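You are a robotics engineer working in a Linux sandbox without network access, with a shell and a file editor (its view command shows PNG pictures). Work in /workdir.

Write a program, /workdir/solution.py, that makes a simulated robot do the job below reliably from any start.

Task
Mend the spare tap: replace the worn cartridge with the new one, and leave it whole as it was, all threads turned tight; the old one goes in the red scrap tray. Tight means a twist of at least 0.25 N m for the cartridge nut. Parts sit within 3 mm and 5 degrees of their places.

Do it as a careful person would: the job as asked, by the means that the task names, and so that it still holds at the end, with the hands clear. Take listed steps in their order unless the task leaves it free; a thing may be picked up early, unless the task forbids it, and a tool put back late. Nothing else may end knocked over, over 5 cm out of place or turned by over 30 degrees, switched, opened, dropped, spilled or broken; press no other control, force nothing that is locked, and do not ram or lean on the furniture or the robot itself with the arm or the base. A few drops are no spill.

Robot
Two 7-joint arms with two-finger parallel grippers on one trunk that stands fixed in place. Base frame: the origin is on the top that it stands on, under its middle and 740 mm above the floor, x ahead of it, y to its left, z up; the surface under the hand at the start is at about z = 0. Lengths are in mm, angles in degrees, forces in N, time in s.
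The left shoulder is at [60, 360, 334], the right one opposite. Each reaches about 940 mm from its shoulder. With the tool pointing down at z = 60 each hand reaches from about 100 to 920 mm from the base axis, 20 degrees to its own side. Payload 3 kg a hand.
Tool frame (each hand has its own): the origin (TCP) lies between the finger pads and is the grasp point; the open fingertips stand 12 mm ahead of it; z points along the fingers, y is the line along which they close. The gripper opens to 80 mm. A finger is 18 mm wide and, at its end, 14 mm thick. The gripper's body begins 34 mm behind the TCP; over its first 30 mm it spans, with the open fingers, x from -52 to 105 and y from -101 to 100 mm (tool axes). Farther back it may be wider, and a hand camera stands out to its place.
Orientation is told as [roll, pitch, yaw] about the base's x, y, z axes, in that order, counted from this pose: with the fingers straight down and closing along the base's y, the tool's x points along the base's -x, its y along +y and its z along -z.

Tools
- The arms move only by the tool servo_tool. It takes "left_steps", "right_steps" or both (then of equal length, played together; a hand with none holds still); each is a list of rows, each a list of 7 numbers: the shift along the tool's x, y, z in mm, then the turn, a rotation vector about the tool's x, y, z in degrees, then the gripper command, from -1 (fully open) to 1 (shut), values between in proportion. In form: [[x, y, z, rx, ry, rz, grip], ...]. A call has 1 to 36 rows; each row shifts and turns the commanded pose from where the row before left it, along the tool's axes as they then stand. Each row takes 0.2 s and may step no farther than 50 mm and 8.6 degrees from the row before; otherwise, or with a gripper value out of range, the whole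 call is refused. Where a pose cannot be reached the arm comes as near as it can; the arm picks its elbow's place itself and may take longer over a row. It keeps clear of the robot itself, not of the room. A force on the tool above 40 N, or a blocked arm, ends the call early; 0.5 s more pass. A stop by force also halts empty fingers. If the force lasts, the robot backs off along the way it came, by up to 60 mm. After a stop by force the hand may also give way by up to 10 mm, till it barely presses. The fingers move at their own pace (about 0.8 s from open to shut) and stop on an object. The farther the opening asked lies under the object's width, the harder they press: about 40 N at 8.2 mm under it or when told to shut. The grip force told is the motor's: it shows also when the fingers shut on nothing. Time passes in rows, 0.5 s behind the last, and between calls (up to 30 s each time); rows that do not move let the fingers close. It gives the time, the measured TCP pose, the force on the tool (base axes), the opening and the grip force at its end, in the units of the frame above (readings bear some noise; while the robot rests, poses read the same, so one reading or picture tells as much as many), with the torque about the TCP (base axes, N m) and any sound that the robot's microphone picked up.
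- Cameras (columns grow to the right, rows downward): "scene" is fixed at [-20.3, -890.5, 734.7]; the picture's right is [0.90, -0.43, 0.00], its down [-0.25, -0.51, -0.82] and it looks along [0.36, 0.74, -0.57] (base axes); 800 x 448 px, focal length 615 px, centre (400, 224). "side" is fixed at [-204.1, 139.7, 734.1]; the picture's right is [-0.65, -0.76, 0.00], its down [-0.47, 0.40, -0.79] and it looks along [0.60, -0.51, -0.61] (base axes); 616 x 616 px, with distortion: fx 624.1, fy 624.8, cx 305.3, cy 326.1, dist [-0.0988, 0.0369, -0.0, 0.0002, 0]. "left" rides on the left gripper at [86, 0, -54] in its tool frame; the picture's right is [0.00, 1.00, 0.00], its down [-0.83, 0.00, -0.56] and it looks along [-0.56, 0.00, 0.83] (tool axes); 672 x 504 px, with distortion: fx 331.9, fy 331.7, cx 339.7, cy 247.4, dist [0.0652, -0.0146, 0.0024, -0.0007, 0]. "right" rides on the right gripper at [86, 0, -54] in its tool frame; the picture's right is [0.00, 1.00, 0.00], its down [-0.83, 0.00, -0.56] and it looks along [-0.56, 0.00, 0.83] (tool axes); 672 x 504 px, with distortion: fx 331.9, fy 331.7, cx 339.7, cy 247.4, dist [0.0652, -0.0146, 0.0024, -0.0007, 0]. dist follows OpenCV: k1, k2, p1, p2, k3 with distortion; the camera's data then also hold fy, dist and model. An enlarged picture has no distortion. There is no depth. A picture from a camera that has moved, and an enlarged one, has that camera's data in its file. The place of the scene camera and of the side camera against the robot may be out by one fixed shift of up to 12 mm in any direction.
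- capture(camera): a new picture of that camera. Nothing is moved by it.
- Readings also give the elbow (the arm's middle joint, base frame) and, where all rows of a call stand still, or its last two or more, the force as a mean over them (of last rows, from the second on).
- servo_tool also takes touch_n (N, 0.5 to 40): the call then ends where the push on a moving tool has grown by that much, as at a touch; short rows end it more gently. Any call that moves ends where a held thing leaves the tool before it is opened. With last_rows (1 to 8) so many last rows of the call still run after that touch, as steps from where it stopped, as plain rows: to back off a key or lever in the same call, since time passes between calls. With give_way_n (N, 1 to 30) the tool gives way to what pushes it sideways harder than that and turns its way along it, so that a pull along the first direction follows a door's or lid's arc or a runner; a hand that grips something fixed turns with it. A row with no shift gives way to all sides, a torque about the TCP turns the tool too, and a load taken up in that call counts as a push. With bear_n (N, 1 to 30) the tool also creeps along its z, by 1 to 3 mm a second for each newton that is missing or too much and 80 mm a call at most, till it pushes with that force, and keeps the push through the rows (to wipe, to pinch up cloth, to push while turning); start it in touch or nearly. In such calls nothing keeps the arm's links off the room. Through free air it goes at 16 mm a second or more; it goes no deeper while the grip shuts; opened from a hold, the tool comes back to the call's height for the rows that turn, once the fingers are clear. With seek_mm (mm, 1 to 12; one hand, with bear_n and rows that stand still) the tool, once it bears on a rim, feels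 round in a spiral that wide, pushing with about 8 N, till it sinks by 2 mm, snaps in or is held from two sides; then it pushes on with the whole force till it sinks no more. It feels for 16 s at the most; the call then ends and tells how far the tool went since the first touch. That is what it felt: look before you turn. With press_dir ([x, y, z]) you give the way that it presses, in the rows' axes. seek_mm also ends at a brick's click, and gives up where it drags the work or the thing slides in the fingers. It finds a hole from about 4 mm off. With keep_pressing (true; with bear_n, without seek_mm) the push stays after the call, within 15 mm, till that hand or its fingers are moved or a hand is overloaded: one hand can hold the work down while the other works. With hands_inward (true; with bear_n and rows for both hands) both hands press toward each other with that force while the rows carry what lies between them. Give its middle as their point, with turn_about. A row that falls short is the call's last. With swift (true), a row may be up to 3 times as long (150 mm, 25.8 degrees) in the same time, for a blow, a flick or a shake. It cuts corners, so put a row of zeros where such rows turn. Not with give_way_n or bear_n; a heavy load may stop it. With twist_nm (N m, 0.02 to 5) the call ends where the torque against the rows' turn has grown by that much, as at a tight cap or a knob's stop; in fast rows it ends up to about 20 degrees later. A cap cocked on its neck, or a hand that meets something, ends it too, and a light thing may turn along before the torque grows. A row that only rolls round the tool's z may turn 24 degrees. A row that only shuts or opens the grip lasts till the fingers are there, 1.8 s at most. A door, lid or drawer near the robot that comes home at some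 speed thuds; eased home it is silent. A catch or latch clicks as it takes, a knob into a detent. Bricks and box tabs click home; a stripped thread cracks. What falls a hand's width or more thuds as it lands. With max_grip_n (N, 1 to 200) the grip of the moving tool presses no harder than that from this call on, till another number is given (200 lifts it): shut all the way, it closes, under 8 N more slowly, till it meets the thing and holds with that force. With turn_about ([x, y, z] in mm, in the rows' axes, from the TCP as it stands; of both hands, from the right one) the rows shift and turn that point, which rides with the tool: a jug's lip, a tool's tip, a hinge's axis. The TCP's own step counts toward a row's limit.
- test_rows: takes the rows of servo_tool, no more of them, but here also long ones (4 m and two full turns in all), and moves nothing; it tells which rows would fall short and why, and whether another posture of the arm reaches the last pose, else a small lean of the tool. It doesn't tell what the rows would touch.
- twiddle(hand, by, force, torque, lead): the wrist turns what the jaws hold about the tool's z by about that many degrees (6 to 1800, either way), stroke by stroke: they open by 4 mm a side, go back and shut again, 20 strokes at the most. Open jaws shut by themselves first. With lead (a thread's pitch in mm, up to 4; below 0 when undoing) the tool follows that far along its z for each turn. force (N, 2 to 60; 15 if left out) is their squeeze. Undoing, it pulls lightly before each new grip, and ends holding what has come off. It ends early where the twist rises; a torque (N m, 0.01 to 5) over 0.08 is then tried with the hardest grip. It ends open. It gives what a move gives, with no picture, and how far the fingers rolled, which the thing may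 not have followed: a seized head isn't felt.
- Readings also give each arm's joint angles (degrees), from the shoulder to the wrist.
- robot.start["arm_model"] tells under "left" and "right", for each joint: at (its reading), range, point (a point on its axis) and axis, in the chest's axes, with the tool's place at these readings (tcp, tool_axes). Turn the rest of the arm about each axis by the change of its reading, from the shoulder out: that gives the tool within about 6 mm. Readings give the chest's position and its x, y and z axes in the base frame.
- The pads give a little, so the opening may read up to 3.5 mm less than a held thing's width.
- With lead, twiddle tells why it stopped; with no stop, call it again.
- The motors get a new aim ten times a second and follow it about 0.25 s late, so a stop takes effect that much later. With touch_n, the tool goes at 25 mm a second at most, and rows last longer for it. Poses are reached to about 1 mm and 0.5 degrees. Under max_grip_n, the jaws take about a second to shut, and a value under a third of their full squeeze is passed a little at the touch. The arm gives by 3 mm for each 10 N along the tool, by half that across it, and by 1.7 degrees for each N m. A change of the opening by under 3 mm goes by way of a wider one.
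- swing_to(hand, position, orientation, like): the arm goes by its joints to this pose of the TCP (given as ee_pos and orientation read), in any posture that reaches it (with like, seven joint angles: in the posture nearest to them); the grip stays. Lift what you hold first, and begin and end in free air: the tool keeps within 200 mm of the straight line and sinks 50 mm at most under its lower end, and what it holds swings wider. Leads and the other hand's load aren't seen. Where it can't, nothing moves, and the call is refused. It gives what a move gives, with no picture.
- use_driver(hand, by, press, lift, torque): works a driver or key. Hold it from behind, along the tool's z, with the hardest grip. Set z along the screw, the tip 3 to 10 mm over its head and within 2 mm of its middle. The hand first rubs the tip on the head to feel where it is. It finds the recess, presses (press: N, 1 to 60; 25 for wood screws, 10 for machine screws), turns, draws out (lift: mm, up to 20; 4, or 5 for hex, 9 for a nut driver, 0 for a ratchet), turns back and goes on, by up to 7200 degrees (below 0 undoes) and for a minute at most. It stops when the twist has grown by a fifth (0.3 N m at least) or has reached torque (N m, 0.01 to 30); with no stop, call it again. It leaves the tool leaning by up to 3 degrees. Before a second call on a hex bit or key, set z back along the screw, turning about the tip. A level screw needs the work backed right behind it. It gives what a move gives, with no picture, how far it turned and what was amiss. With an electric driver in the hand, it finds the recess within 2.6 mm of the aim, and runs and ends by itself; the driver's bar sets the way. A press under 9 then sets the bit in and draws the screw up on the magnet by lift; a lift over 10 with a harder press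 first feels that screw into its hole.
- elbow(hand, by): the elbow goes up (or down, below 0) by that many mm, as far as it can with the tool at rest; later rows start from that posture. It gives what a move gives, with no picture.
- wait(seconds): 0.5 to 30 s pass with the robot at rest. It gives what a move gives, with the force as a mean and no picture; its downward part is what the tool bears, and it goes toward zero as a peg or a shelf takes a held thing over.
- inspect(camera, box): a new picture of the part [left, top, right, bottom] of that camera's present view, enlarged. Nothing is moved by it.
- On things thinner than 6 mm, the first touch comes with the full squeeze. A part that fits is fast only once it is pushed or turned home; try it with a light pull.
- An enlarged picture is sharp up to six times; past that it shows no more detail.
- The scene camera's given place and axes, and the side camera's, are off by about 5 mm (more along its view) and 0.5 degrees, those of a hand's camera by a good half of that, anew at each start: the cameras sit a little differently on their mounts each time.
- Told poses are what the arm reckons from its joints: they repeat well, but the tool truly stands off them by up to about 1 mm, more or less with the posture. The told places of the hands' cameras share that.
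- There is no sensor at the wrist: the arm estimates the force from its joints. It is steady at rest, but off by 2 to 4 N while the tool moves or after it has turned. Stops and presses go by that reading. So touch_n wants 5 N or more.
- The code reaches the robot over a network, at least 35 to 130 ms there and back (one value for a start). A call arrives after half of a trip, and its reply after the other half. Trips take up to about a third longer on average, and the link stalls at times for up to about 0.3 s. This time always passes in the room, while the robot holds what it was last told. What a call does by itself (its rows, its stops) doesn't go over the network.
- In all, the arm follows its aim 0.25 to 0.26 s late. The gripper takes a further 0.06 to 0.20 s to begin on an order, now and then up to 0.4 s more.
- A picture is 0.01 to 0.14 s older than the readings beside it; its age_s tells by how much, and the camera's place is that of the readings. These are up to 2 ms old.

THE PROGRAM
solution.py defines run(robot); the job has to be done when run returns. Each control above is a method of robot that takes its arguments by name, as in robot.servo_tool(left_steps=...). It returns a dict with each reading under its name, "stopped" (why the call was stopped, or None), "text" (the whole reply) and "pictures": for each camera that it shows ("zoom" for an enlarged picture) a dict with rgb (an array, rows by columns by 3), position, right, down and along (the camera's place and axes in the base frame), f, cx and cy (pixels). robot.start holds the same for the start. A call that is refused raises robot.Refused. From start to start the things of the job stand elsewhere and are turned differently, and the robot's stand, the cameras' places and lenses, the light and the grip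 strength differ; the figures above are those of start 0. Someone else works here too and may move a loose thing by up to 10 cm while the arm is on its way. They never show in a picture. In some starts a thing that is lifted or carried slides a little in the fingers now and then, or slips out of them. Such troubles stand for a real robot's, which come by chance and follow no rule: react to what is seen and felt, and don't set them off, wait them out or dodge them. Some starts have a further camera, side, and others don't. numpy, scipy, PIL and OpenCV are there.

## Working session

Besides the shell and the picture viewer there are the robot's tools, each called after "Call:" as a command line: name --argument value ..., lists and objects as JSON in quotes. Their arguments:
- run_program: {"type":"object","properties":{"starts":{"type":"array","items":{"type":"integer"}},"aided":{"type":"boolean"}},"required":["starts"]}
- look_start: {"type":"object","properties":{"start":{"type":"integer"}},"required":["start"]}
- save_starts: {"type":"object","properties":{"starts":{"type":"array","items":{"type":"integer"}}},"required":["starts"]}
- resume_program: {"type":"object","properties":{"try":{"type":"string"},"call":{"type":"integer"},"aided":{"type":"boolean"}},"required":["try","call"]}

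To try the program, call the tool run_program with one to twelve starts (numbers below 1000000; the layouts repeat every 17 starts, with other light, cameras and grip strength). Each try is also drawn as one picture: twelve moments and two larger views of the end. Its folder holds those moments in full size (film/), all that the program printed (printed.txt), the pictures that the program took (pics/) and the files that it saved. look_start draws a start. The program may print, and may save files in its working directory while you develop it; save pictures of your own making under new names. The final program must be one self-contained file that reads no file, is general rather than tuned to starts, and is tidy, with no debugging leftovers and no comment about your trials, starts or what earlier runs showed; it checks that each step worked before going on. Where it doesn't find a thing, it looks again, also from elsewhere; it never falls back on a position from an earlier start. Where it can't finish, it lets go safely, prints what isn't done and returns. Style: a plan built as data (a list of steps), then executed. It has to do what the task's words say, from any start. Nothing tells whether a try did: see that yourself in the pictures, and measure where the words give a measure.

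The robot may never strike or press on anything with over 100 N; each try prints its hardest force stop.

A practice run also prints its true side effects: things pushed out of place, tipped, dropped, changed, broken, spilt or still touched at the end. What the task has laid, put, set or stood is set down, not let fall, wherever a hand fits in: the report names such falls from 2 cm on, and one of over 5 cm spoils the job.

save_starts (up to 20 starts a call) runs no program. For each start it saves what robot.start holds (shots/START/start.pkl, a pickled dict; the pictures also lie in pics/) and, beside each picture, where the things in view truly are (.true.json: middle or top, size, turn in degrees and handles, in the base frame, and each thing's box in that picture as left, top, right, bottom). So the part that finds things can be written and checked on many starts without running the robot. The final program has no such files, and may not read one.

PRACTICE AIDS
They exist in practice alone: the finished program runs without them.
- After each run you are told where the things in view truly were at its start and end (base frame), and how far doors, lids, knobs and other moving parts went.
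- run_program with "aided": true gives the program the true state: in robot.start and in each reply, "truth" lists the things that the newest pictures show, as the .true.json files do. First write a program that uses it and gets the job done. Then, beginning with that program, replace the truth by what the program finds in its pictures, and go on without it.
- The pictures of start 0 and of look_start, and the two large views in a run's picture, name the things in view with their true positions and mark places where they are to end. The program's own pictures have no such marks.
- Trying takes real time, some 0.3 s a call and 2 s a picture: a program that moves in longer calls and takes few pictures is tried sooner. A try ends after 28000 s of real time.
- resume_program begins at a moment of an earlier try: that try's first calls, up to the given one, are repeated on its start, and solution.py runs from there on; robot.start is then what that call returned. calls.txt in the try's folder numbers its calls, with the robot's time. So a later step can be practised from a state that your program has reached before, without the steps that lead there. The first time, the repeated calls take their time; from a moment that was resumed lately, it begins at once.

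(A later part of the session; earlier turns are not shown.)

```bash
cd /workdir; cat src/d_vision.py src/e_arm.py
```

```text
# ---------------------------------------------------------------- seeing

SURE = 0.55   # a thing counts as seen when this share of its outline is found


def blurred(image, sigma):
    return cv2.GaussianBlur(np.asarray(image, np.float32), (0, 0), sigma)


def widened(image, by):
    return cv2.dilate(np.asarray(image, np.float32), np.ones((2 * by + 1,) * 2, np.uint8))


def level_grid(middle, half, cell):
    """A square of points on a level plane."""
    xs, ys = np.meshgrid(span(half, cell), span(half, cell))
    return np.dstack([xs, ys, 0 * xs]) + middle


def peaks(scores, count, apart):
    """Indices of the highest local maxima of a map."""
    tops = np.argwhere((scores == widened(scores, apart)) & (scores > 0))
    return [tuple(top) for top in tops[np.argsort(-scores[tuple(tops.T)])[:count]]]


class Eye:
    """The left hand's camera, with the error of its mount and its colour cast."""

    def __init__(self, arm):
        self.arm = arm
        self.mount = np.eye(4)
        self.first = View(self, arm.robot.start["pictures"]["left"], arm.pose, arm.width)
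        self.cast = np.median(self.first.chroma[self.first.free == 0], axis=0)

    def look(self, point=None, radius=None):
        """A picture without distortion: of all in view, or enlarged about a point."""
        size = np.array(self.first.free.shape[::-1])
        middle = half = size / 2
        if point is not None:
            point = moved(self.first.tool @ inverse(self.arm.pose), point)
            half = half * min(1, radius / self.first.pixel_size(point) / half[1])
            middle = np.clip(self.first.pixels(point), half, size - half)
        reply = self.arm.robot.inspect(camera="left", box=[int(v) for v in (*middle - half, *middle + half)])
        return View(self, reply["pictures"]["zoom"], self.arm.pose, self.arm.width)


class View:
    """One picture from the hand camera, in logarithms of brightness."""

    def __init__(self, camera, picture, tool, opening):
        self.camera, self.tool = camera, tool
        self.told = np.eye(4)
        self.told[:3] = np.transpose([picture[key] for key in ("right", "down", "along", "position")])
        self.focal, self.centre = picture["f"], np.array([picture["cx"], picture["cy"]]) - 0.5
        self.image = np.log(np.asarray(picture["rgb"], np.float32) + 12)
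        self.remount()
        self.free = np.ones(self.image.shape[:2], np.float32)
        for finger in finger_shapes(round(opening)):
            self.cover(finger, tool)

    def remount(self):
        pose = self.told @ self.camera.mount
        self.eye, self.back = pose[:3, 3], inverse(pose)

    def pixels(self, points):
        local = moved(self.back, points)
        return self.focal * local[..., :2] / np.maximum(local[..., 2:], 1.0) + self.centre

    def pixel_size(self, point):
        return max(moved(self.back, point)[2], 30.0) / self.focal

    def sample(self, image, points):
        """The values of an image at a 2-D array of points."""
        return cv2.remap(image, self.pixels(points).astype(np.float32), None, cv2.INTER_LINEAR)

    def patch(self, shape, pose):
        """The pixels that a body takes up."""
        hull = cv2.convexHull(np.round(self.pixels(moved(pose, shape.cloud))).astype(np.int32))
        return cv2.fillConvexPoly(np.zeros_like(self.free), hull, 1)

    def cover(self, shape, pose):
        """Leave a body's pixels out of all that follows."""
        self.free *= 1 - widened(self.patch(shape, pose), 3)

    def shows(self, points):
        return self.sample(self.free, points) > 0.99

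    @property
    def chroma(self):
        smooth = blurred(self.image, 1.0)
        return smooth[..., ::2] - smooth[..., 1:2]

    def coloured_like(self, thing):
        chroma = self.chroma - self.camera.cast
        if thing.colour is None:
            return length(chroma) < 0.3
        hue, saturation = thing.colour
        return chroma @ turn(yaw=hue)[:2, 0] > np.maximum(saturation, 0.94 * length(chroma))

    @cached_property
    def noise(self):
        return 0.7 * np.median(length(gaussian_filter1d(cv2.blur(self.image, (1, 5)), 1.0, axis=1, order=1)))

    @cached_property
    def edges(self):
        """Each sharp edge as a vector of length up to 1 at twice its angle."""
        dy, dx = np.gradient(blurred(self.image, 1.0), axis=(0, 1))
        slope = np.sqrt((dx * dx + dy * dy).sum(axis=2))
        ridge = np.maximum(slope - blurred(slope, 2.5), 0) ** 2
        doubled = np.dstack([(dx * dx - dy * dy).sum(axis=2), (2 * dx * dy).sum(axis=2)])
        return unit(doubled) * (ridge / (ridge + (1.5 * np.median(slope)) ** 2 + 1e-9))[..., None]

    def outline(self, shape, pose, others, spacing):
        """Points on the shape's visible edges, and the directions along these."""
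        points, along = map(np.vstack, zip(*shape.lines(moved(inverse(pose), self.eye), spacing)))
        points, along = moved(pose, points), along @ pose[:3, :3].T
        seen = self.shows(points[None])[0] & (length(np.cross(along, unit(points - self.eye))) > 0.25)
        for body, at in [(shape, pose), *others]:
            seen[seen] = ~body.hides(moved(inverse(at), points[seen]), moved(inverse(at), self.eye))
        return points[seen], along[seen]

    def crossings(self, points, along, reach):
        """Looks across each edge point: gives the directions, the offsets and the strength of an edge at each."""
        pixel = self.pixel_size(points.mean(axis=0))
        across = unit(np.cross(along, points - self.eye))
        offsets = 0.7 * pixel * span(math.ceil(reach / (0.7 * pixel)) + 4, 1)
        lines = points[:, None] + across[:, None] * offsets[:, None]
        values = np.mean([self.sample(self.image, lines + along[:, None] * slide)
                          for slide in span(1, 0.5) * max(0.7, pixel)], axis=0)
        slope = length(gaussian_filter1d(values, 1.4, axis=1, order=1, mode="nearest"))
        ridge = np.maximum(slope - gaussian_filter1d(slope, 4, axis=1), 0) ** 2
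        is_peak = slope == cv2.dilate(slope, np.ones((1, 3), np.uint8))
        return across, offsets, is_peak * ridge / (ridge + (1.5 * self.noise) ** 2 + 1e-9)


def find_dots(views, middle, half, cell):
    """Pairs of a red and a blue dot like those on the lever, level with `middle`, the clearest first."""
    grid = level_grid(middle, half, cell)
    maps = []
    for view in views:
        warmth = view.sample(view.image, grid) @ np.float32([1, -0.3, -0.7])
        spots = blurred(warmth, 1.5 / cell) - blurred(warmth, 3.5 / cell)
        maps.append(spots * (blurred(view.shows(grid), 3 / cell) > 0.95))
    spots = np.median(maps, axis=0)

    def lone_spots(signed):
        for peak in peaks(signed, 40, round(4 / cell)):
            away = length(grid - grid[peak])
            strength = signed[peak] - signed[abs(away - 7) < cell / 2].max()
            if strength > 0.05:
                weights = np.maximum(signed / signed[peak] - 0.5, 0) * (away < 4)
                yield strength, np.tensordot(weights, grid, 2) / weights.sum()

    pairs = [(min(red[0], blue[0]), np.array([red[1], blue[1]]))
             for red, blue in itertools.product(lone_spots(spots), lone_spots(-spots))
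             if abs(length(red[1] - blue[1]) - length(DOTS[0] - DOTS[1])) < 2.5]
    return [dots for _, dots in sorted(pairs, key=lambda pair: -pair[0])]


def calibrate(sightings, lever):
    """The camera's true place on its mount and the lever's pose, from (view, dots) seen from several sides."""
    seen = [(view.told, unit(moved(view.back, dots)), length(dots - view.eye)) for view, dots in sightings]

    def unpack(values):
        return screw(values[:6]), shift(*values[6:9]) @ lever @ turn(yaw=values[9])

    def errors(values):
        mount, pose = unpack(values)
        misses = [(unit(moved(inverse(told @ mount) @ pose, DOTS)) - rays) * far[:, None] / (0.08 + 0.0005 * far[0])
                  for told, rays, far in seen]
        return np.concatenate([np.ravel(misses), values[:3] / (2, 2, 5), values[3:6] / 0.005, [values[8] / 0.7]])

    values = np.zeros(10)
    for loss in ("soft_l1", "cauchy"):
        values = least_squares(errors, values, x_scale=[1, 1, 1, .005, .005, .005, 1, 1, 1, 1], loss=loss, f_scale=3).x
    return unpack(values)


class Fit(NamedTuple):
    pose: np.ndarray
    share: float = 0.0            # of the visible outline that lies on edges
    evidence: float = -math.inf   # grows with the length of outline found, and falls with that missed


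def refine(shape, pose, views, others, slack, axes=np.eye(4)):
    """Pull the shape's outline onto the nearest edges.

    slack tells how freely it may shift along (mm) and turn about (degrees) the given axes.
    """
    freedom = np.kron(np.eye(2), axes[:3, :3]) * [*slack[:3], *np.radians(slack[3:])]
    gone = np.zeros(6)
    for widths in ((1.8, 1.8, 1.4, 1.2), (1.4, 1.2, 1.0, 0.8), (0.8, 0.6, 0.5), (0.5, 0.35, 0.35)):
        middle, looks = moved(pose, shape.middle), []
        for view in views:
            points, along = view.outline(shape, pose, others, 1.5)
            if len(points):
                across, offsets, strength = view.crossings(points, along, 3 * widths[0])
                effect = np.hstack([across, np.cross(points - middle, across)]) @ freedom
                looks.append((effect, offsets, strength, max(0.7 * view.pixel_size(middle), 0.55 * (len(views) > 1))))
        if not looks:
            return Fit(pose)
        motion = np.zeros(6)
        for width in widths:
            stiffness, pull, found = np.eye(6), -gone, []
            for effect, offsets, strength, finest in looks:
                misses = (offsets - (effect @ motion)[:, None]) / max(width, finest)
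                votes = strength * np.exp(-0.5 * misses ** 2)
                trust = 0.1 / (votes.sum(axis=1) + 0.3) / max(width, finest) ** 2
                stiffness += effect.T * (trust * votes.sum(axis=1)) @ effect
                pull += effect.T @ (trust * (votes @ offsets))
                found.append((strength * (abs(misses) < 1.5)).max(axis=1))
            motion = np.linalg.solve(stiffness, pull)
        pose, gone = screw(freedom @ motion, middle) @ pose, gone + motion
    found = np.concatenate(found)
    return Fit(pose, found.sum() / (len(found) + 10), np.sum(found - 0.45))


def best_fit(shape, guesses, offsets, views, others, slack, axes):
    """Slide each guessed pose by each offset, and refine the few that lie best on the edges."""
    spread = [blurred(view.edges, max(1.4 / view.pixel_size(guesses[0][:3, 3]), 1)) for view in views]
    ranked = []
    for guess in guesses:
        total, count = np.zeros(len(offsets)), 30 * len(views)
        for view, edges in zip(views, spread):
            points, along = view.outline(shape, guess, others, 3.5)
            if len(points):
                u, v = unit(view.pixels(points + along) - view.pixels(points)).T
                total += np.einsum("opc,cp->o", view.sample(edges, offsets[:, None] + points), [v * v - u * u, -2 * u * v])
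                count += len(points)
        ranked.append((total.max() / count, shift(*offsets[total.argmax()]) @ guess))
    ranked.sort(key=lambda entry: -entry[0])
    poses = itertools.islice((pose for _, pose in ranked if has_room(shape, pose, others)), 8)
    return max((refine(shape, pose, views, others, slack, axes) for pose in poses),
               key=lambda fit: fit.evidence, default=Fit(guesses[0]))


def locate(thing, guesses, offsets, views, others, slack, axes=np.eye(4)):
    """The thing's pose, if its outline and its colour are found near one of the guesses; else None.

    One view alone may not show a cartridge's key, so it can only change the guessed spin a little.
    """
    fit = best_fit(thing.shape, guesses, offsets, views, others, slack, axes)
    if not thing.round:
        spins = [fit.pose @ turn(yaw=spin) for spin in span(180 if len(views) > 1 else 40, 10)]
        fit = best_fit(thing.shape, spins, lattice(*[span(1.5, 1.5)] * 3) * np.sign(slack[:3]), views, others, slack, axes)
    colours = np.concatenate([view.coloured_like(thing)[view.patch(thing.shape, fit.pose) * view.free > 0]
                              for view in views])
    return fit.pose if fit.share > SURE and colours.mean() > 0.15 else None


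def find_tray(views, middle, half):
    """The pose of the square that holds the most of the tray's colour, if it holds enough; else None."""
    cell = 2.0
    grid = level_grid((*middle[:2], TRAY.shape.middle[2]), half, cell)
    votes = np.mean([view.sample((2 * view.coloured_like(TRAY) - 1) * view.free, grid) for view in views], axis=0)
    found = [(0.3, None)]
    for yaw in range(0, 90, 5):
        square = TRAY.shape.distance(moved(turn(yaw=-yaw), level_grid((0, 0, 1), 72, cell))) < 0
        scores = blurred(cv2.filter2D(votes, -1, square / square.sum(), borderType=cv2.BORDER_CONSTANT), 2)
        found += [(scores[peak], shift(*grid[peak][:2]) @ turn(yaw=yaw)) for peak in peaks(scores, 1, 1)]
    return max(found, key=lambda entry: entry[0])[1]


def likely_places(thing, views, earlier_views):
    """Places on the table with edges of the thing's colour that the earlier views, if any, do not have."""
    grid = level_grid((*np.mean([view.eye[:2] for view in views], axis=0), 20), 400, 2.0)
    total = 0
    for view, earlier in itertools.zip_longest(views, earlier_views):
        edges = view.sample(widened(length(view.edges) > 0.4, 1) * widened(view.coloured_like(thing), 1) * view.free, grid)
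        if earlier:
            edges *= earlier.sample(1 - widened(length(earlier.edges) > 0.2, 3), grid)
        total += blurred(edges, thing.shape.radius / 4)
    return [grid[peak] for peak in peaks(total, 10, 15) if total[peak] > 0.1]


def relief(views):
    """Points on whatever is not level with the table: along each ray, the height at which the views agree."""
    eye = np.mean([view.eye for view in views], axis=0)
    rays = (level_grid((*eye[:2], 0), 440, 2.0) - eye) / eye[2]
    details = [(blurred(view.image, 0.8) - blurred(view.image, 3)).mean(axis=2) for view in views]
    layers = [np.dstack([detail * view.free, view.free]) for view, detail in zip(views, details)]
    best, heights, on_table = np.zeros((3, *rays.shape[:2]))
    for height in range(-40, 300, 4):
        points = eye + rays * (eye[2] - height)
        values, shown = np.moveaxis([view.sample(layer, points) for view, layer in zip(views, layers)], -1, 0)
        energy = (values ** 2).sum(axis=0)
        shared = (values.sum(axis=0) ** 2 - energy) / np.maximum(shown.sum(axis=0) - 1, 2)
        agreement = blurred(shared, 3) / (blurred(energy, 3) + 0.02 ** 2)
        heights[agreement > best] = height
        best = np.maximum(best, agreement)
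        if abs(height) < 9:
            on_table = np.maximum(on_table, agreement)
    points = (eye + rays * (eye[2] - heights)[..., None])[best > np.maximum(0.7, on_table + 0.25)]
    return points[cKDTree(points).query_ball_point(points, 10, return_length=True) > 25][::7]


# ---------------------------------------------------------------- moving

OPEN_SPACE = np.array([330.0, -100.0])
FELL_SHORT = "the arm fell short of its aim"
TRACKING_NOISE = np.diag(np.repeat([0.5, 0.005], 3) ** 2)   # mm and radians


class Arm:
    """The left arm. `pose` is what it reads; `aim` is the pose that its rows are counted from.

    A stop leaves the aim unknown, so it is estimated from the readings; `doubt` is its covariance.
    """

    def __init__(self, robot):
        self.robot = robot
        self.sounds = []
        self.read(robot.start)
        self.aim, self.doubt = self.pose, TRACKING_NOISE
        self.opening = min(self.width, FULLY_OPEN)

    def read(self, reply):
        self.pose = shift(*reply["left_ee_pos"]) @ turn(*reply["left_orientation"]) @ DOWN
        self.width = reply["left_width"]
        for heard in re.findall(r"^heard:.*", reply["text"], re.MULTILINE):
            self.sounds += re.findall("snap|pop", heard)

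    def rows(self, stations):
        """Rows through the stations, each a tool pose or a new opening of the fingers."""
        rows, aim, opening = [], self.aim, self.opening
        for station in stations:
            step = np.eye(4)
            if np.isscalar(station):
                opening = min(station, FULLY_OPEN)
            else:
                step, aim = inverse(aim) @ station, station
            motion = [*step[:3, 3], *Rotation.from_matrix(step[:3, :3]).as_rotvec(degrees=True)]
            rows.append([round(float(v), 4) for v in (*motion, 1 - 2 * opening / FULLY_OPEN)])
        return rows, aim, opening

    def play(self, stations, **options):
        """Go through the stations. Gives why the robot stopped early, or None."""
        for first in range(0, len(stations), 36):
            rows, aim, opening = self.rows(stations[first:first + 36])
            reply = self.robot.servo_tool(left_steps=rows, **options)
            self.read(reply)
            carry = np.eye(6)
            carry[:3, 3:] = np.cross((aim - self.aim)[:3, 3], np.eye(3))
            self.aim, self.doubt, self.opening = aim, carry @ self.doubt @ carry.T, opening
            stop = FELL_SHORT if "out of reach" in reply["text"] else reply["stopped"]
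            if stop:
                self.aim, self.doubt = self.pose, 100 * TRACKING_NOISE
                return stop
        return None

    def reaches(self, way):
        """Whether the arm can go through these poses without meeting the robot."""
        stations = []
        for start, end in zip([self.aim, *way], way):
            stations += glide(start, end, eased=False)[::-6][::-1]
        try:
            return "short" not in self.robot.test_rows(left_steps=self.rows(stations)[0])["text"]
        except self.robot.Refused:
            return False

    def move(self, *way, step=40.0):
        """Go through free air, and learn the aim better from where the hand comes to rest."""
        stop = self.play([pose for start, end in zip([self.aim, *way], way) for pose in glide(start, end, step)])
        if stop:
            raise (OutOfReach if stop == FELL_SHORT else Mishap)(stop)
        error = [*(self.pose - self.aim)[:3, 3], *Rotation.from_matrix((self.pose @ inverse(self.aim))[:3, :3]).as_rotvec()]
        gain = self.doubt @ inverse(self.doubt + TRACKING_NOISE)
        self.aim = screw(gain @ error, self.aim[:3, 3]) @ self.aim
        self.doubt = self.doubt - gain @ self.doubt + 0.003 * TRACKING_NOISE

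    def feel(self, target, force, step=4.0):
        """Creep toward the target till something resists. Gives the way that is left."""
        way, left, doubt = unit((target - self.aim)[:3, 3]), math.inf, self.doubt
        for _ in range(4):
            stop = self.play(glide(self.aim, target, step, eased=False), touch_n=force)
            before, left = left, (target - self.pose)[:3, 3] @ way
            if not stop or "on the row's line" not in stop:
                break
            self.aim, self.doubt = shift(*-left * way) @ target, doubt + TRACKING_NOISE
            if before - left < 1.0 or left < 1.5:
                break
        return left

    def fingers(self, opening):
        self.play([opening])


def crowding(tool):
    """Roughly how many mm a hand at this pose comes too near to the robot's own parts or limits."""
    corners = moved(tool, [(0, -105, -40), (0, 105, -40), (-60, 0, -50), (108, 0, -50)])[:, :2]
    wrist = moved(tool, (0, 0, -210))[:2]
    return max(0, 127 - length(corners - IDLE_SHOULDER).min(), 168 - length(wrist - IDLE_SHOULDER),
               65 - length(corners).min(), length(wrist - OWN_SHOULDER) - 772,
               4 * (abs(tool_yaw(tool) - WRIST_MIDDLE) - 145))


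def easiest_yaw(point):
    """The yaw that turns the hand's narrow side to the idle arm."""
    return wrapped(bearing(IDLE_SHOULDER - point[:2]), WRIST_MIDDLE)


def toward_open_space(tool, distance):
    way = OPEN_SPACE - tool[:2, 3]
    return shift(*unit(way) * min(distance, length(way))) @ tool


class Bench:
    """Knows where everything is, and takes the hand past it."""

    def __init__(self, robot):
        self.robot = robot
        self.arm = Arm(robot)
        self.poses = {}                    # thing -> where it stands
        self.clutter = np.empty((0, 3))    # points on everything else that rises from the table
        self.held = self.hold = None       # the thing in the fingers, and its pose in the tool frame
        self.handhold = None               # the one that the fingers last shut on

    def bodies(self, *apart_from):
        return [(thing.shape, pose) for thing, pose in self.poses.items() if thing not in apart_from]

    def obstacles(self, *apart_from):
        return np.vstack([self.clutter] + [moved(pose, shape.cloud) for shape, pose in self.bodies(*apart_from)])

    def seat_of(self, thing):
        return raised(self.poses[TAP], thing.seat)

    def on_tap(self, pose):
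        return length((pose - self.poses[TAP])[:2, 3]) < 30 and pose[2, 3] > 45

    def riders(self, tool):
        """Shapes and poses of all that goes with the hand to this pose."""
        if self.held:
            return [(self.held.shape, tool @ self.hold), *hand_and_wrist(tool, self.handhold.width)]
        return hand_and_wrist(tool, FULLY_OPEN)

    def is_clear(self, way, margin):
        points = self.obstacles()
        return all(min(clearance(shape, pose, points), lowest(shape, pose)) > margin
                   for start, end in zip(way, way[1:]) for tool in glide(start, end, 15, eased=False)
                   for shape, pose in self.riders(tool))

    def way_to(self, target, *onward):
        """A way up, across and down to the target from which the arm can go onward, or None."""
        start = self.arm.aim
        if not self.is_clear([raised(target, 45), target], 3):
            return None
        for detour in (0, 130):
            for height in np.arange(min(start[2, 3], target[2, 3]), 420, 15):
                first, last = (raised(end, max(0, height - end[2, 3])) for end in (start, target))
                way = [first, *(toward_open_space(end, detour) for end in (first, last) if detour), last]
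                if self.is_clear(way, 14):
                    if self.arm.reaches([*way, target, *onward]):
                        return [*way, target]
                    break
        return None

    def go_to(self, target, *onward):
        """Whether the hand could be taken to the target, with the poses onward from it in reach."""
        for _ in range(2):
            way = self.way_to(target, *onward)
            if way is None:
                break
            with suppress(OutOfReach):
                self.arm.move(*way)
                return True
        return False

    def go_to_first(self, choices, what, tries=90):
        """Each choice is (target, poses onward from it, result). Goes to the first that can be done."""
        for target, onward, result in itertools.islice(choices, tries):
            if self.go_to(target, *onward):
                return result
        raise Mishap(f"the arm finds no way to {what}")
```

```bash
cd /workdir; cat src/f_look.py src/g_hands.py
```

```text
# ---------------------------------------------------------------- looking for things

# The camera's x and y high above the bench, and the hand's yaw there.
LOOKOUTS = [(250, -150, 0), (400, -190, -180), (300, 80, 0), (480, -20, -180)]


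def overhead(x, y, yaw):
    tool = tool_pose((0, 0, 0), yaw, lean=28)
    return shift(*(x, y, 450) - moved(tool, CAMERA)) @ tool


def attitudes(thing, most_tilt):
    for tilt, spin in thing.postures:
        count = max(1, round(22 * math.sin(math.radians(tilt)))) if thing.postures is ANY_TILT else 24
        for yaw in np.arange(count) * 360 / count if tilt <= most_tilt else ():
            yield turn(pitch=tilt, yaw=yaw) @ turn(yaw=spin)


class Scout(Bench):
    """Finds the things, and keeps track of them."""

    def __init__(self, robot):
        super().__init__(robot)
        self.eye = Eye(self.arm)
        self.first_views = {}   # lookout -> what it showed before anything was touched
        self.last_places = {}   # thing -> where its middle was when it was lost from sight

    def view_from(self, tools, *detail):
        """A list with the view from the first of these tool poses that can be reached, or an empty one."""
        for tool in itertools.islice((tool for tool in tools if crowding(tool) < 10 and self.is_clear([tool, tool], 20)), 8):
            if self.go_to(tool):
                view = self.eye.look(*detail)
                if self.held:
                    view.cover(self.held.shape, view.tool @ self.hold)
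                return [view]
        return []

    def overview(self, x, y, yaw):
        return [view for dx, dy in ((60, 0), (0, 60), (-50, 0), (0, -60))
                for view in self.view_from([overhead(x + dx, y + dy, yaw)])]

    def look_around(self, point, radius, stations):
        """Close views of a point; each station is a turn from the easiest yaw and a height above it."""
        views = []
        for angle, height in stations:
            tools = (toward_open_space(tool_pose(point + (0, 0, height + rise), easiest_yaw(point) + share * angle), aside)
                     for share in (1, 0.75, 0.5) for aside in (0, 35, 70) for rise in (0, 45, 90))
            views += self.view_from(tools, point, radius)
        return views

    def find_tap(self):
        """Look down on the bench from two sides at least; the tap is known by its lever's dots and its outline."""
        whole = Shape(*(Shape(thing.shape, at=shift(z=thing.seat)) for thing in (TAP, DOME, LEVER)))
        found = [(0.4, None)]
        for lookout in LOOKOUTS:
            views = self.overview(*lookout)
            if len(views) < 3:
                continue
            self.first_views[lookout] = views
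            for red, blue in find_dots(views, (*lookout[:2], LEVER.seat + DOTS[0, 2]), 300, 1.0)[:6]:
                pose = shift(*(red + blue)[:2] / 2) @ turn(yaw=bearing(red - blue) - 90)
                found.append((np.median([refine(whole, pose, [view], [], (3, 3, 3, 0, 0, 8)).share for view in views]), pose))
            pose = max(found, key=lambda entry: entry[0])[1]
            if pose is not None and len(self.first_views) > 1:
                return self.note_tap(pose)
        raise Unfinished("the tap is not to be seen")

    def note_tap(self, pose):
        self.poses.update({thing: raised(pose, thing.seat) for thing in (TAP, WORN, NUT, DOME, LEVER)})

    def measure_tap(self):
        """Seeing the lever's dots from all round gives both the tap's place and the camera's own error."""
        top = moved(self.poses[LEVER], DOTS.mean(axis=0))
        far_views = [view for views in self.first_views.values() for view in views]

        def sightings(views):
            return [(view, dots) for view in views for dots in find_dots([view], top, 22, 0.2)[:1]]

        near = []
        for stations in (((115, 110), (55, 60), (0, 130), (-55, 60), (-110, 90)), ((-85, 70), (-25, 90), (85, 70))):
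            near += sightings(self.look_around(top, 55, stations))
            if len(near) >= 4:
                break
        else:
            raise Unfinished("the lever's dots cannot be made out from close by")
        self.eye.mount, lever = calibrate(sightings(far_views) + near, self.poses[LEVER])
        self.note_tap(raised(lever, -lever[2, 3]))
        for view in far_views:
            view.remount()

    def map_bench(self):
        """Find the tray and the new cartridge; all else that stands up is clutter."""
        self.clutter = np.vstack([relief(views) for views in self.first_views.values()])
        self.thin_clutter()
        for thing in (TRAY, NEW):
            if not any(self.pick_out(thing, lookout, views) for lookout, views in self.first_views.items()):
                self.search(thing)
            self.thin_clutter()

    def thin_clutter(self):
        """Drop the points on the robot and on known things, and stray specks in the air."""
        points = self.clutter[(length(self.clutter[:, :2] - IDLE_SHOULDER) > 150) & (length(self.clutter[:, :2]) > 100)]
        for shape, pose in self.bodies():
            points = points[shape.distance(moved(inverse(pose), points)) > 25]
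        self.clutter = points[cKDTree(points).query_ball_point(points, 50, return_length=True) > points[:, 2] / 8]

    def search(self, thing):
        """Find a thing anew: near its last place, else from the lookouts or on the tap."""
        self.forget(thing)
        if thing is not TRAY and thing in self.last_places and self.examine(thing, self.last_places[thing]):
            return
        for lookout in LOOKOUTS + LOOKOUTS[:2]:
            views = self.overview(*lookout)
            for view, other in itertools.product(views, set(self.poses) - {TAP, TRAY}):
                view.cover(other.shape, self.poses[other])
            if views and self.pick_out(thing, lookout, views):
                return
            if thing is not TRAY and lookout == LOOKOUTS[0] and self.examine(thing, self.poses[TAP][:3, 3]):
                return
        raise Unfinished(f"the {thing.name} is not to be seen")

    def pick_out(self, thing, lookout, views):
        """Whether the thing is found at any of the places that these views from a lookout point to."""
        if thing is TRAY:
            return self.note(TRAY, find_tray(views, lookout, 400))
        earlier = [] if thing is NEW else self.first_views.get(lookout, [])
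        places = likely_places(thing, views, earlier if len(earlier) == len(views) else [])
        return any(self.examine(thing, place) for place in itertools.islice(filter(self.is_in_the_open, places), 4))

    def is_in_the_open(self, place):
        """Whether a place is off the robot, with no tall clutter between it and the tap."""
        line = np.linspace(self.poses[TAP][:2, 3], place[:2], 40)
        tall = self.clutter[self.clutter[:, 2] > 70, :2]
        return (np.sum(length(line[:, None] - tall).min(axis=0) < 15) < 5
                and length(place[:2]) > 60 and length(place[:2] - IDLE_SHOULDER) > 85)

    def examine(self, thing, place):
        """Whether close views from three sides show the thing, in any attitude, about this place."""
        shape, tap = thing.shape, self.poses[TAP]
        if length(place[:2] - tap[:2, 3]) < 35:
            middle = moved(tap, (0, 0, 115))
            guesses = [self.seat_of(thing) @ attitude for attitude in attitudes(thing, 50)]
            offsets = lattice(span(12, 3), span(12, 3), np.arange(0, thing.entry - thing.seat + 6, 3))
        else:
            middle = np.array([*place[:2], 20])
            guesses = [shift(*middle[:2] - moved(attitude, shape.middle)[:2], -lowest(shape, attitude)) @ attitude
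                       for attitude in attitudes(thing, 180)]
            offsets = lattice(span(36, 3), span(36, 3), (0, 4, 9))
        views = self.look_around(middle, shape.radius + 45, ((100, 70), (0, 70), (-100, 70)))
        if len(views) < 2:
            return False
        pose = locate(thing, guesses, offsets, views, self.bodies(thing), (3, 3, 3, 8, 8, 8))
        if pose is None or (self.on_tap(pose) and pose[2, 3] < thing.seat - 3):
            return False
        rests = (settled(shape, pose, floor) for floor in (0, TRAY_FLOOR, thing.seat))
        rest = min(rests, key=lambda rest: mismatch(shape, rest, pose))
        return self.note(thing, rest if mismatch(shape, rest, pose) < 3.5 else pose)

    def forget(self, thing):
        if thing in self.poses:
            self.last_places[thing] = moved(self.poses.pop(thing), thing.shape.middle)

    def note(self, thing, pose):
        self.forget(thing)
        if pose is not None:
            self.poses[thing] = pose
        return pose is not None

    def confirm(self, thing):
        """Look at a thing from where the hand is, and put its place right."""
        pose = self.poses[thing]
        view = self.eye.look(moved(pose, thing.shape.middle), thing.shape.radius + 25)
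        offsets = lattice(span(12, 1.5), span(12, 1.5), [0])
        if not self.note(thing, locate(thing, [pose], offsets, [view], self.bodies(thing), (3, 3, 0, 0, 0, 8))):
            raise Mishap("it is not where it was expected")

    def check_bench(self):
        """Glance over the loose things, and look for any that is no longer in its place."""
        loose = [thing for thing, pose in self.poses.items() if thing is not TAP and not self.on_tap(pose)]
        places = np.array([self.poses[thing][:3, 3] for thing in loose])
        middle = (places.min(axis=0) + places.max(axis=0)) / 2
        tools = (toward_open_space(overhead(*middle[:2], yaw), aside) for aside in (0, 60, 120) for yaw in (-45, -90, 0))
        for view in self.view_from(tools, middle, length(places - middle).max() + 90):
            for thing in loose:
                if not self.still_there(thing, view):
                    print(f"  {thing.name}: it is not seen in its place")
                    self.forget(thing)
        for thing in loose:
            if thing not in self.poses:
                self.search(thing)

    def still_there(self, thing, view):
        pose = self.poses[thing]
        if thing is TRAY:
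            seen = find_tray([view], pose[:2, 3], 150)
            return seen is not None and length((seen - pose)[:2, 3]) < 14
        return refine(thing.shape, pose, [view], self.bodies(thing), (2, 2, 0, 0, 0, 3)).share > 0.28

    def measure_hold(self):
        """See how the held thing sits in the fingers. Gives the view, with the thing covered, or None."""
        thing, view = self.held, self.eye.look()
        tool = view.tool
        guesses = [tool @ turn(pitch=pitch) @ self.hold @ turn(yaw=spin)
                   for pitch in span(48, 8) for spin in (span(12, 12) if thing is LEVER else [0])]
        offsets = lattice(span(15, 1.5), [0], span(15, 1.5) + 4.5) @ tool[:3, :3].T
        pose = locate(thing, guesses, offsets, [view], [], (3, 1, 3, 1.5, 6, 5), tool)
        if pose is None:
            return None
        unslid = tool @ self.hold
        unslid = unslid @ turn(yaw=bearing((inverse(unslid) @ pose)[:3, 0]))
        if mismatch(thing.shape, unslid, pose) < 3:
            pose = refine(thing.shape, unslid, [view], [], (2, 2, 0.3, 0.15, 0.15, 4), unslid).pose
        self.hold = inverse(tool) @ pose
        self.square_up_stem()
        view.cover(thing.shape, pose)
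        return view

    def square_up_stem(self):
        """A cartridge that is held by the flats of its stem lies square to the fingers."""
        if self.handhold is STEM and self.arm.width < STEM.width + 0.5:
            self.hold = self.hold @ turn(yaw=wrapped(bearing(self.hold[1, :2]), period=90))


# ---------------------------------------------------------------- handling

HOVER = 70.0   # how far behind its grip the hand stops to look


def resting_height(shape, hold, tool):
    """How high the TCP is over a floor when the held thing, or else the hand, comes down to it."""
    return tool[2, 3] - min(lowest(shape, tool @ hold), lowest(hand_shape(FULLY_OPEN), tool) - 2)


def resting_leans(shape, hold):
    """(cost, lean of the hand) for setting down a thing so held, the best first: upright, and with no fall."""
    upright = math.degrees(math.atan2(hold[0, 2], -hold[2, 2]))
    ranked = []
    for lean in span(MOST_SLANT - 2, 4) + wrapped(upright, period=4):
        tool = tool_pose((0, 0, 0), 0, lean)
        fall = resting_height(shape, hold, tool) + lowest(shape, tool @ hold)
        if fall < 15:
            ranked.append((tilt_of(tool @ hold) + 2 * fall + 0.05 * abs(lean), lean))
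    return sorted(ranked) or [(180.0, 0.0)]


def grips_on(thing, pose):
    """(cost, tool pose in the thing's frame, handhold) for each way to take a thing from above.

    A toppled thing is best taken in balance, and so that it can be set down more upright.
    """
    toppled = tilt_of(pose) > 45
    for rank, handhold in enumerate(thing.handholds):
        level = bearing(pose[2]) if handhold.is_round and abs(pose[2, 2]) < 0.99 else 0
        for yaw, lean in itertools.product(range(0, 360, handhold.spacing), range(-180, 180, 4 if toppled else 15)):
            grip = handhold.grip(level + yaw, lean)
            tool = pose @ grip
            slant = 180 - tilt_of(tool)
            if slant > MOST_SLANT + 0.5 or abs(tool[2, 1]) > 0.3 or lowest(hand_shape(handhold.opening), tool) < 1.5:
                continue
            cost = abs(lean) + 60 * rank
            if toppled:
                overhang = abs(thing.shape.middle[0] * grip[1, 1])
                cost = 2 * resting_leans(thing.shape, inverse(grip))[0][0] + 2 * overhang + 3 * rank
            yield cost + 0.3 * slant + 50 * abs(tool[2, 1]), grip, handhold


class Hands(Scout):
    """Picks things up and puts them down without touching anything else."""

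    def __init__(self, robot):
        super().__init__(robot)
        self.failed_tools = []   # poses in which the hand has tried in vain to take hold
        self.stroke = None       # the yaws between which the hand can turn on the tap

    def grips(self, thing, drawback):
        """(grip, handhold) where the hand has room, the best first; `drawback` is the caller's own cost of a grip."""
        pose, points, ranked = self.poses[thing], self.obstacles(thing), []
        for cost, grip, handhold in grips_on(thing, pose):
            tool = pose @ grip
            failures = sum(mismatch(hand_shape(FULLY_OPEN), tool, failed) < 45 for failed in self.failed_tools)
            swing = abs(tool_yaw(tool) - tool_yaw(self.arm.aim))
            ranked.append((cost + drawback(grip) + 1.5 * crowding(tool) + 40 * failures + 0.04 * swing, grip, handhold))
        ranked = cheapest_first(ranked)
        for first in range(0, len(ranked), 40):
            batch = []
            for cost, grip, handhold in ranked[first:first + 40]:
                gap = min(clearance(shape, at, points) for back in (0, 20, 45)
                          for shape, at in hand_and_wrist(backed_off(pose @ grip, back), handhold.opening))
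                own_gap = min(clearance(hand_shape(opening), grip, thing.shape.cloud)
                              for opening in (handhold.opening, handhold.width + 5))
                if gap > 1.5 and own_gap > 1 and lowest(*hand_and_wrist(pose @ grip, handhold.opening)[1]) > 10:
                    batch.append((cost + 1.2 * max(0, 12 - gap), grip, handhold))
            yield from (entry[1:] for entry in cheapest_first(batch))

    def lift_needed(self, thing, pose):
        return max(thing.entry + 18 - lowest(thing.shape, pose), 10) if self.on_tap(pose) else 30

    def grasp(self, thing, drawback):
        """Look at the thing from just above, then shut the fingers on it."""
        arm, pose = self.arm, self.poses[thing]
        rise = self.lift_needed(thing, pose)
        choices = ((backed_off(pose @ grip, HOVER), [pose @ grip, raised(pose @ grip, rise)], (grip, handhold))
                   for grip, handhold in self.grips(thing, drawback))
        grip, handhold = self.go_to_first(choices, "it")
        self.confirm(thing)
        if mismatch(thing.shape, pose, self.poses[thing]) > 5:
            raise Misplaced("it has shifted")
        tool = self.poses[thing] @ grip
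        if handhold.is_round and tilt_of(pose) < 5:
            tool[:3, :3] = (pose @ grip)[:3, :3]   # the hand need not follow its spin
        self.failed_tools.append(tool)
        arm.fingers(handhold.opening)
        arm.move(backed_off(tool, 50), step=20)
        if arm.feel(tool, force=9) > 3:
            raise Mishap("the fingers met something on the way to it")
        self.shut_on(thing, handhold)
        self.failed_tools.clear()

    def shut_on(self, thing, handhold):
        self.handhold = handhold
        self.arm.fingers(0)
        if not -4 < self.arm.width - handhold.width < 4.5:
            raise Mishap("the fingers did not shut on it")
        hold = inverse(self.arm.pose) @ self.poses.pop(thing)
        self.held, self.hold = thing, shift(y=-moved(hold, handhold.point)[1]) @ hold
        self.square_up_stem()

    def lift(self):
        """Lift the held thing clear; if something overhangs it, draw it out from under that first."""
        start = self.arm.aim
        rise = self.lift_needed(self.held, start @ self.hold)
        way = [raised(start, rise)]
        if not self.on_tap(start @ self.hold) and not self.is_clear([start, raised(start, 70)], 1.5):
            asides = (shift(*step) @ start for step in sorted(lattice(span(40, 20), span(40, 20), [4]), key=length))
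            ways = ([raised(start, 4), aside, raised(aside, rise)] for aside in asides)
            way = next((way for way in ways if self.is_clear([*way, raised(way[-1], 40)], 1.5)), way)
        self.arm.move(*way, step=14)
        self.check_hold()

    def has_hold(self):
        return self.held is not None and self.arm.width > 0.6 * self.handhold.width

    def check_hold(self):
        if not self.has_hold():
            raise Mishap("it slipped out")

    def let_go(self, floor):
        """Open the fingers, back away from what they held, and see that it stays."""
        thing, self.held = self.held, None
        self.poses[thing] = settled(thing.shape, self.arm.pose @ self.hold, floor)
        self.arm.fingers(self.handhold.opening)
        self.arm.move(backed_off(self.arm.aim, HOVER), step=25)
        self.arm.fingers(FULLY_OPEN)
        self.confirm(thing)

    def free_spots(self):
        """(cost, place) for places on the table with room around them, the handiest first."""
        tap = self.poses[TAP][:2, 3]
        spots = tap + lattice(span(220, 10), span(220, 10), [0])[:, :2]
        to_trunk, to_idle_arm, to_own_arm = (length(spots - part) for part in ((0, 0), IDLE_SHOULDER, OWN_SHOULDER))
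        room = cKDTree(self.obstacles()[:, :2]).query(spots)[0]
        usable = (room > 32) & (spots[:, 0] > 45) & (to_trunk > 125) & (to_idle_arm > 200) & (abs(to_own_arm - 550) < 228)
        strain = np.maximum(0, [260 - to_idle_arm, 200 - to_trunk, 130 - spots[:, 0], 2 * (to_own_arm - 720)]).sum(axis=0)
        costs, chosen = 0.08 * length(spots - tap) + 0.3 * strain - np.minimum(room, 70), []
        for i in np.argsort(costs):
            if usable[i] and len(chosen) < 60 and all(length(spots[i] - spot) > 15 for _, spot in chosen):
                chosen.append((costs[i], spots[i]))
        return chosen

    def resting_tools(self, spots, floor):
        """Tool poses that rest the held thing on one of the spots, as near to upright and with as much room as can be."""
        leans = [lean for _, lean in resting_leans(self.held.shape, self.hold)[:9]]
        for lean, margin in [(leans[0], 9)] + [(lean, 4) for lean in leans]:
            waiting = []
            for spot_cost, spot in spots:
                while waiting and waiting[0][0] < spot_cost - 10:
                    yield waiting.pop(0)[1]
                waiting = cheapest_first(waiting + [(spot_cost + cost, tool) for cost, tool
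                                                    in self.resting_yaws((*spot, floor), lean, margin)[::3][:3]])
            yield from (tool for _, tool in waiting)

    def resting_yaws(self, spot, lean, margin):
        """(cost, tool pose) for the yaws at which there is room to rest the held thing on this spot, the best first."""
        thing, now, ranked = self.held, tool_yaw(self.arm.aim), []
        points = self.obstacles(*([TRAY] if spot[2] else []))
        points = points[length(points - spot) < 380]
        foot = thing.shape.middle * (0, 0, 1)
        for yaw in now + np.arange(0, 360, 10):
            tool = tool_pose((0, 0, 0), yaw, lean)
            tool = shift(*spot) @ shift(*-moved(tool @ self.hold, foot)[:2], resting_height(thing.shape, self.hold, tool)) @ tool
            riders = [(thing.shape, tool @ self.hold), *hand_and_wrist(tool, self.handhold.opening)]
            if (crowding(tool) < 10 and lowest(*riders[-1]) > 10
                    and all(clearance(shape, raised(pose, rise), points) > margin for rise in (0, 35) for shape, pose in riders)):
                gap = min(25, *(clearance(shape, pose, points) for shape, pose in riders))
                ranked.append((0.1 * abs(tool_yaw(tool) - now) + self.awkwardness(tool @ self.hold, points) - gap, tool))
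        return cheapest_first(ranked)

    def awkwardness(self, pose, points):
        """How hard the held thing would be to take from this pose: to stand it up, or by a grip that suits the tap."""
        if tilt_of(pose) > 40:
            tool = tool_pose(moved(pose, self.held.handholds[0].point), bearing(-pose[:3, 2]), lean=-28)
            gap = min(clearance(shape, at, points) for shape, at in hand_and_wrist(tool, FULLY_OPEN))
            return 2 * crowding(tool) + 4 * max(0, 18 - gap)
        if self.held.round:
            return 0
        spin = bearing(pose[:3, 0]) - bearing(self.poses[TAP][:3, 0])
        return 0.3 * min(crowding(tool_pose(pose[:3, 3], yaw + spin)) for yaw in np.linspace(*self.stroke, 7)[1:-1])

    def set_down(self, on=None):
        """Rest the held thing on a free spot of the table, or in the middle of the tray."""
        thing, arm = self.held, self.arm
        spots, floor = ([(0, self.poses[TRAY][:2, 3])], TRAY_FLOOR) if on is TRAY else (self.free_spots(), 0.0)
        for _ in range(3):
            before = self.hold
            self.go_to_first(((raised(tool, 40), [raised(tool, -3), backed_off(tool, HOVER)], None)
                              for tool in self.resting_tools(spots, floor)), "a place for it")
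            view = self.measure_hold()
            if view is None or tilt_of(inverse(before) @ self.hold) < 4:
                break
        if on is TRAY and view and not self.still_there(TRAY, view):
            self.search(TRAY)
            raise Misplaced("the tray was not seen under it")
        doubt = 0 if view else 18
        gap = arm.pose[2, 3] - resting_height(thing.shape, self.hold, arm.pose) - floor
        target = raised(arm.aim, -gap - 1.5 - doubt)
        arm.move(raised(target, 12 + 2 * doubt), step=15)
        if arm.feel(target, force=7, step=3) > 8 + 2 * doubt:
            if on is not TRAY:
                self.clutter = np.vstack([self.clutter, (*arm.pose[:2, 3], 10)])
            raise Mishap("something is in its way")
        self.check_hold()
        self.let_go(floor)

    def recover(self, thing):
        """After a mishap: get the hand clear, and forget where the thing was unless it is still held."""
        arm = self.arm
        arm.play([arm.aim] * 3)
        if not self.has_hold():
            if self.held:
                self.poses[self.held], self.held = arm.pose @ self.hold, None
            self.forget(thing)
            if arm.opening == 0:
                arm.fingers(max(arm.width + 15, self.handhold.opening))
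        with suppress(Mishap):
            back = arm.aim if self.held else backed_off(arm.aim, 40)
            arm.move(back, raised(back, max(0, 175 - back[2, 3])), step=20)
        if not self.held:
            arm.fingers(FULLY_OPEN)

    def stand_down(self):
        """Put down whatever is held, and get the hand clear."""
        thing, arm = self.held, self.arm
        with suppress(Mishap):
            if self.has_hold():
                self.set_down()
        with suppress(Mishap):
            if self.has_hold():
                arm.feel(raised(arm.aim, -arm.aim[2, 3]), force=7)
        self.held = None
        with suppress(Mishap):
            self.recover(thing)
```

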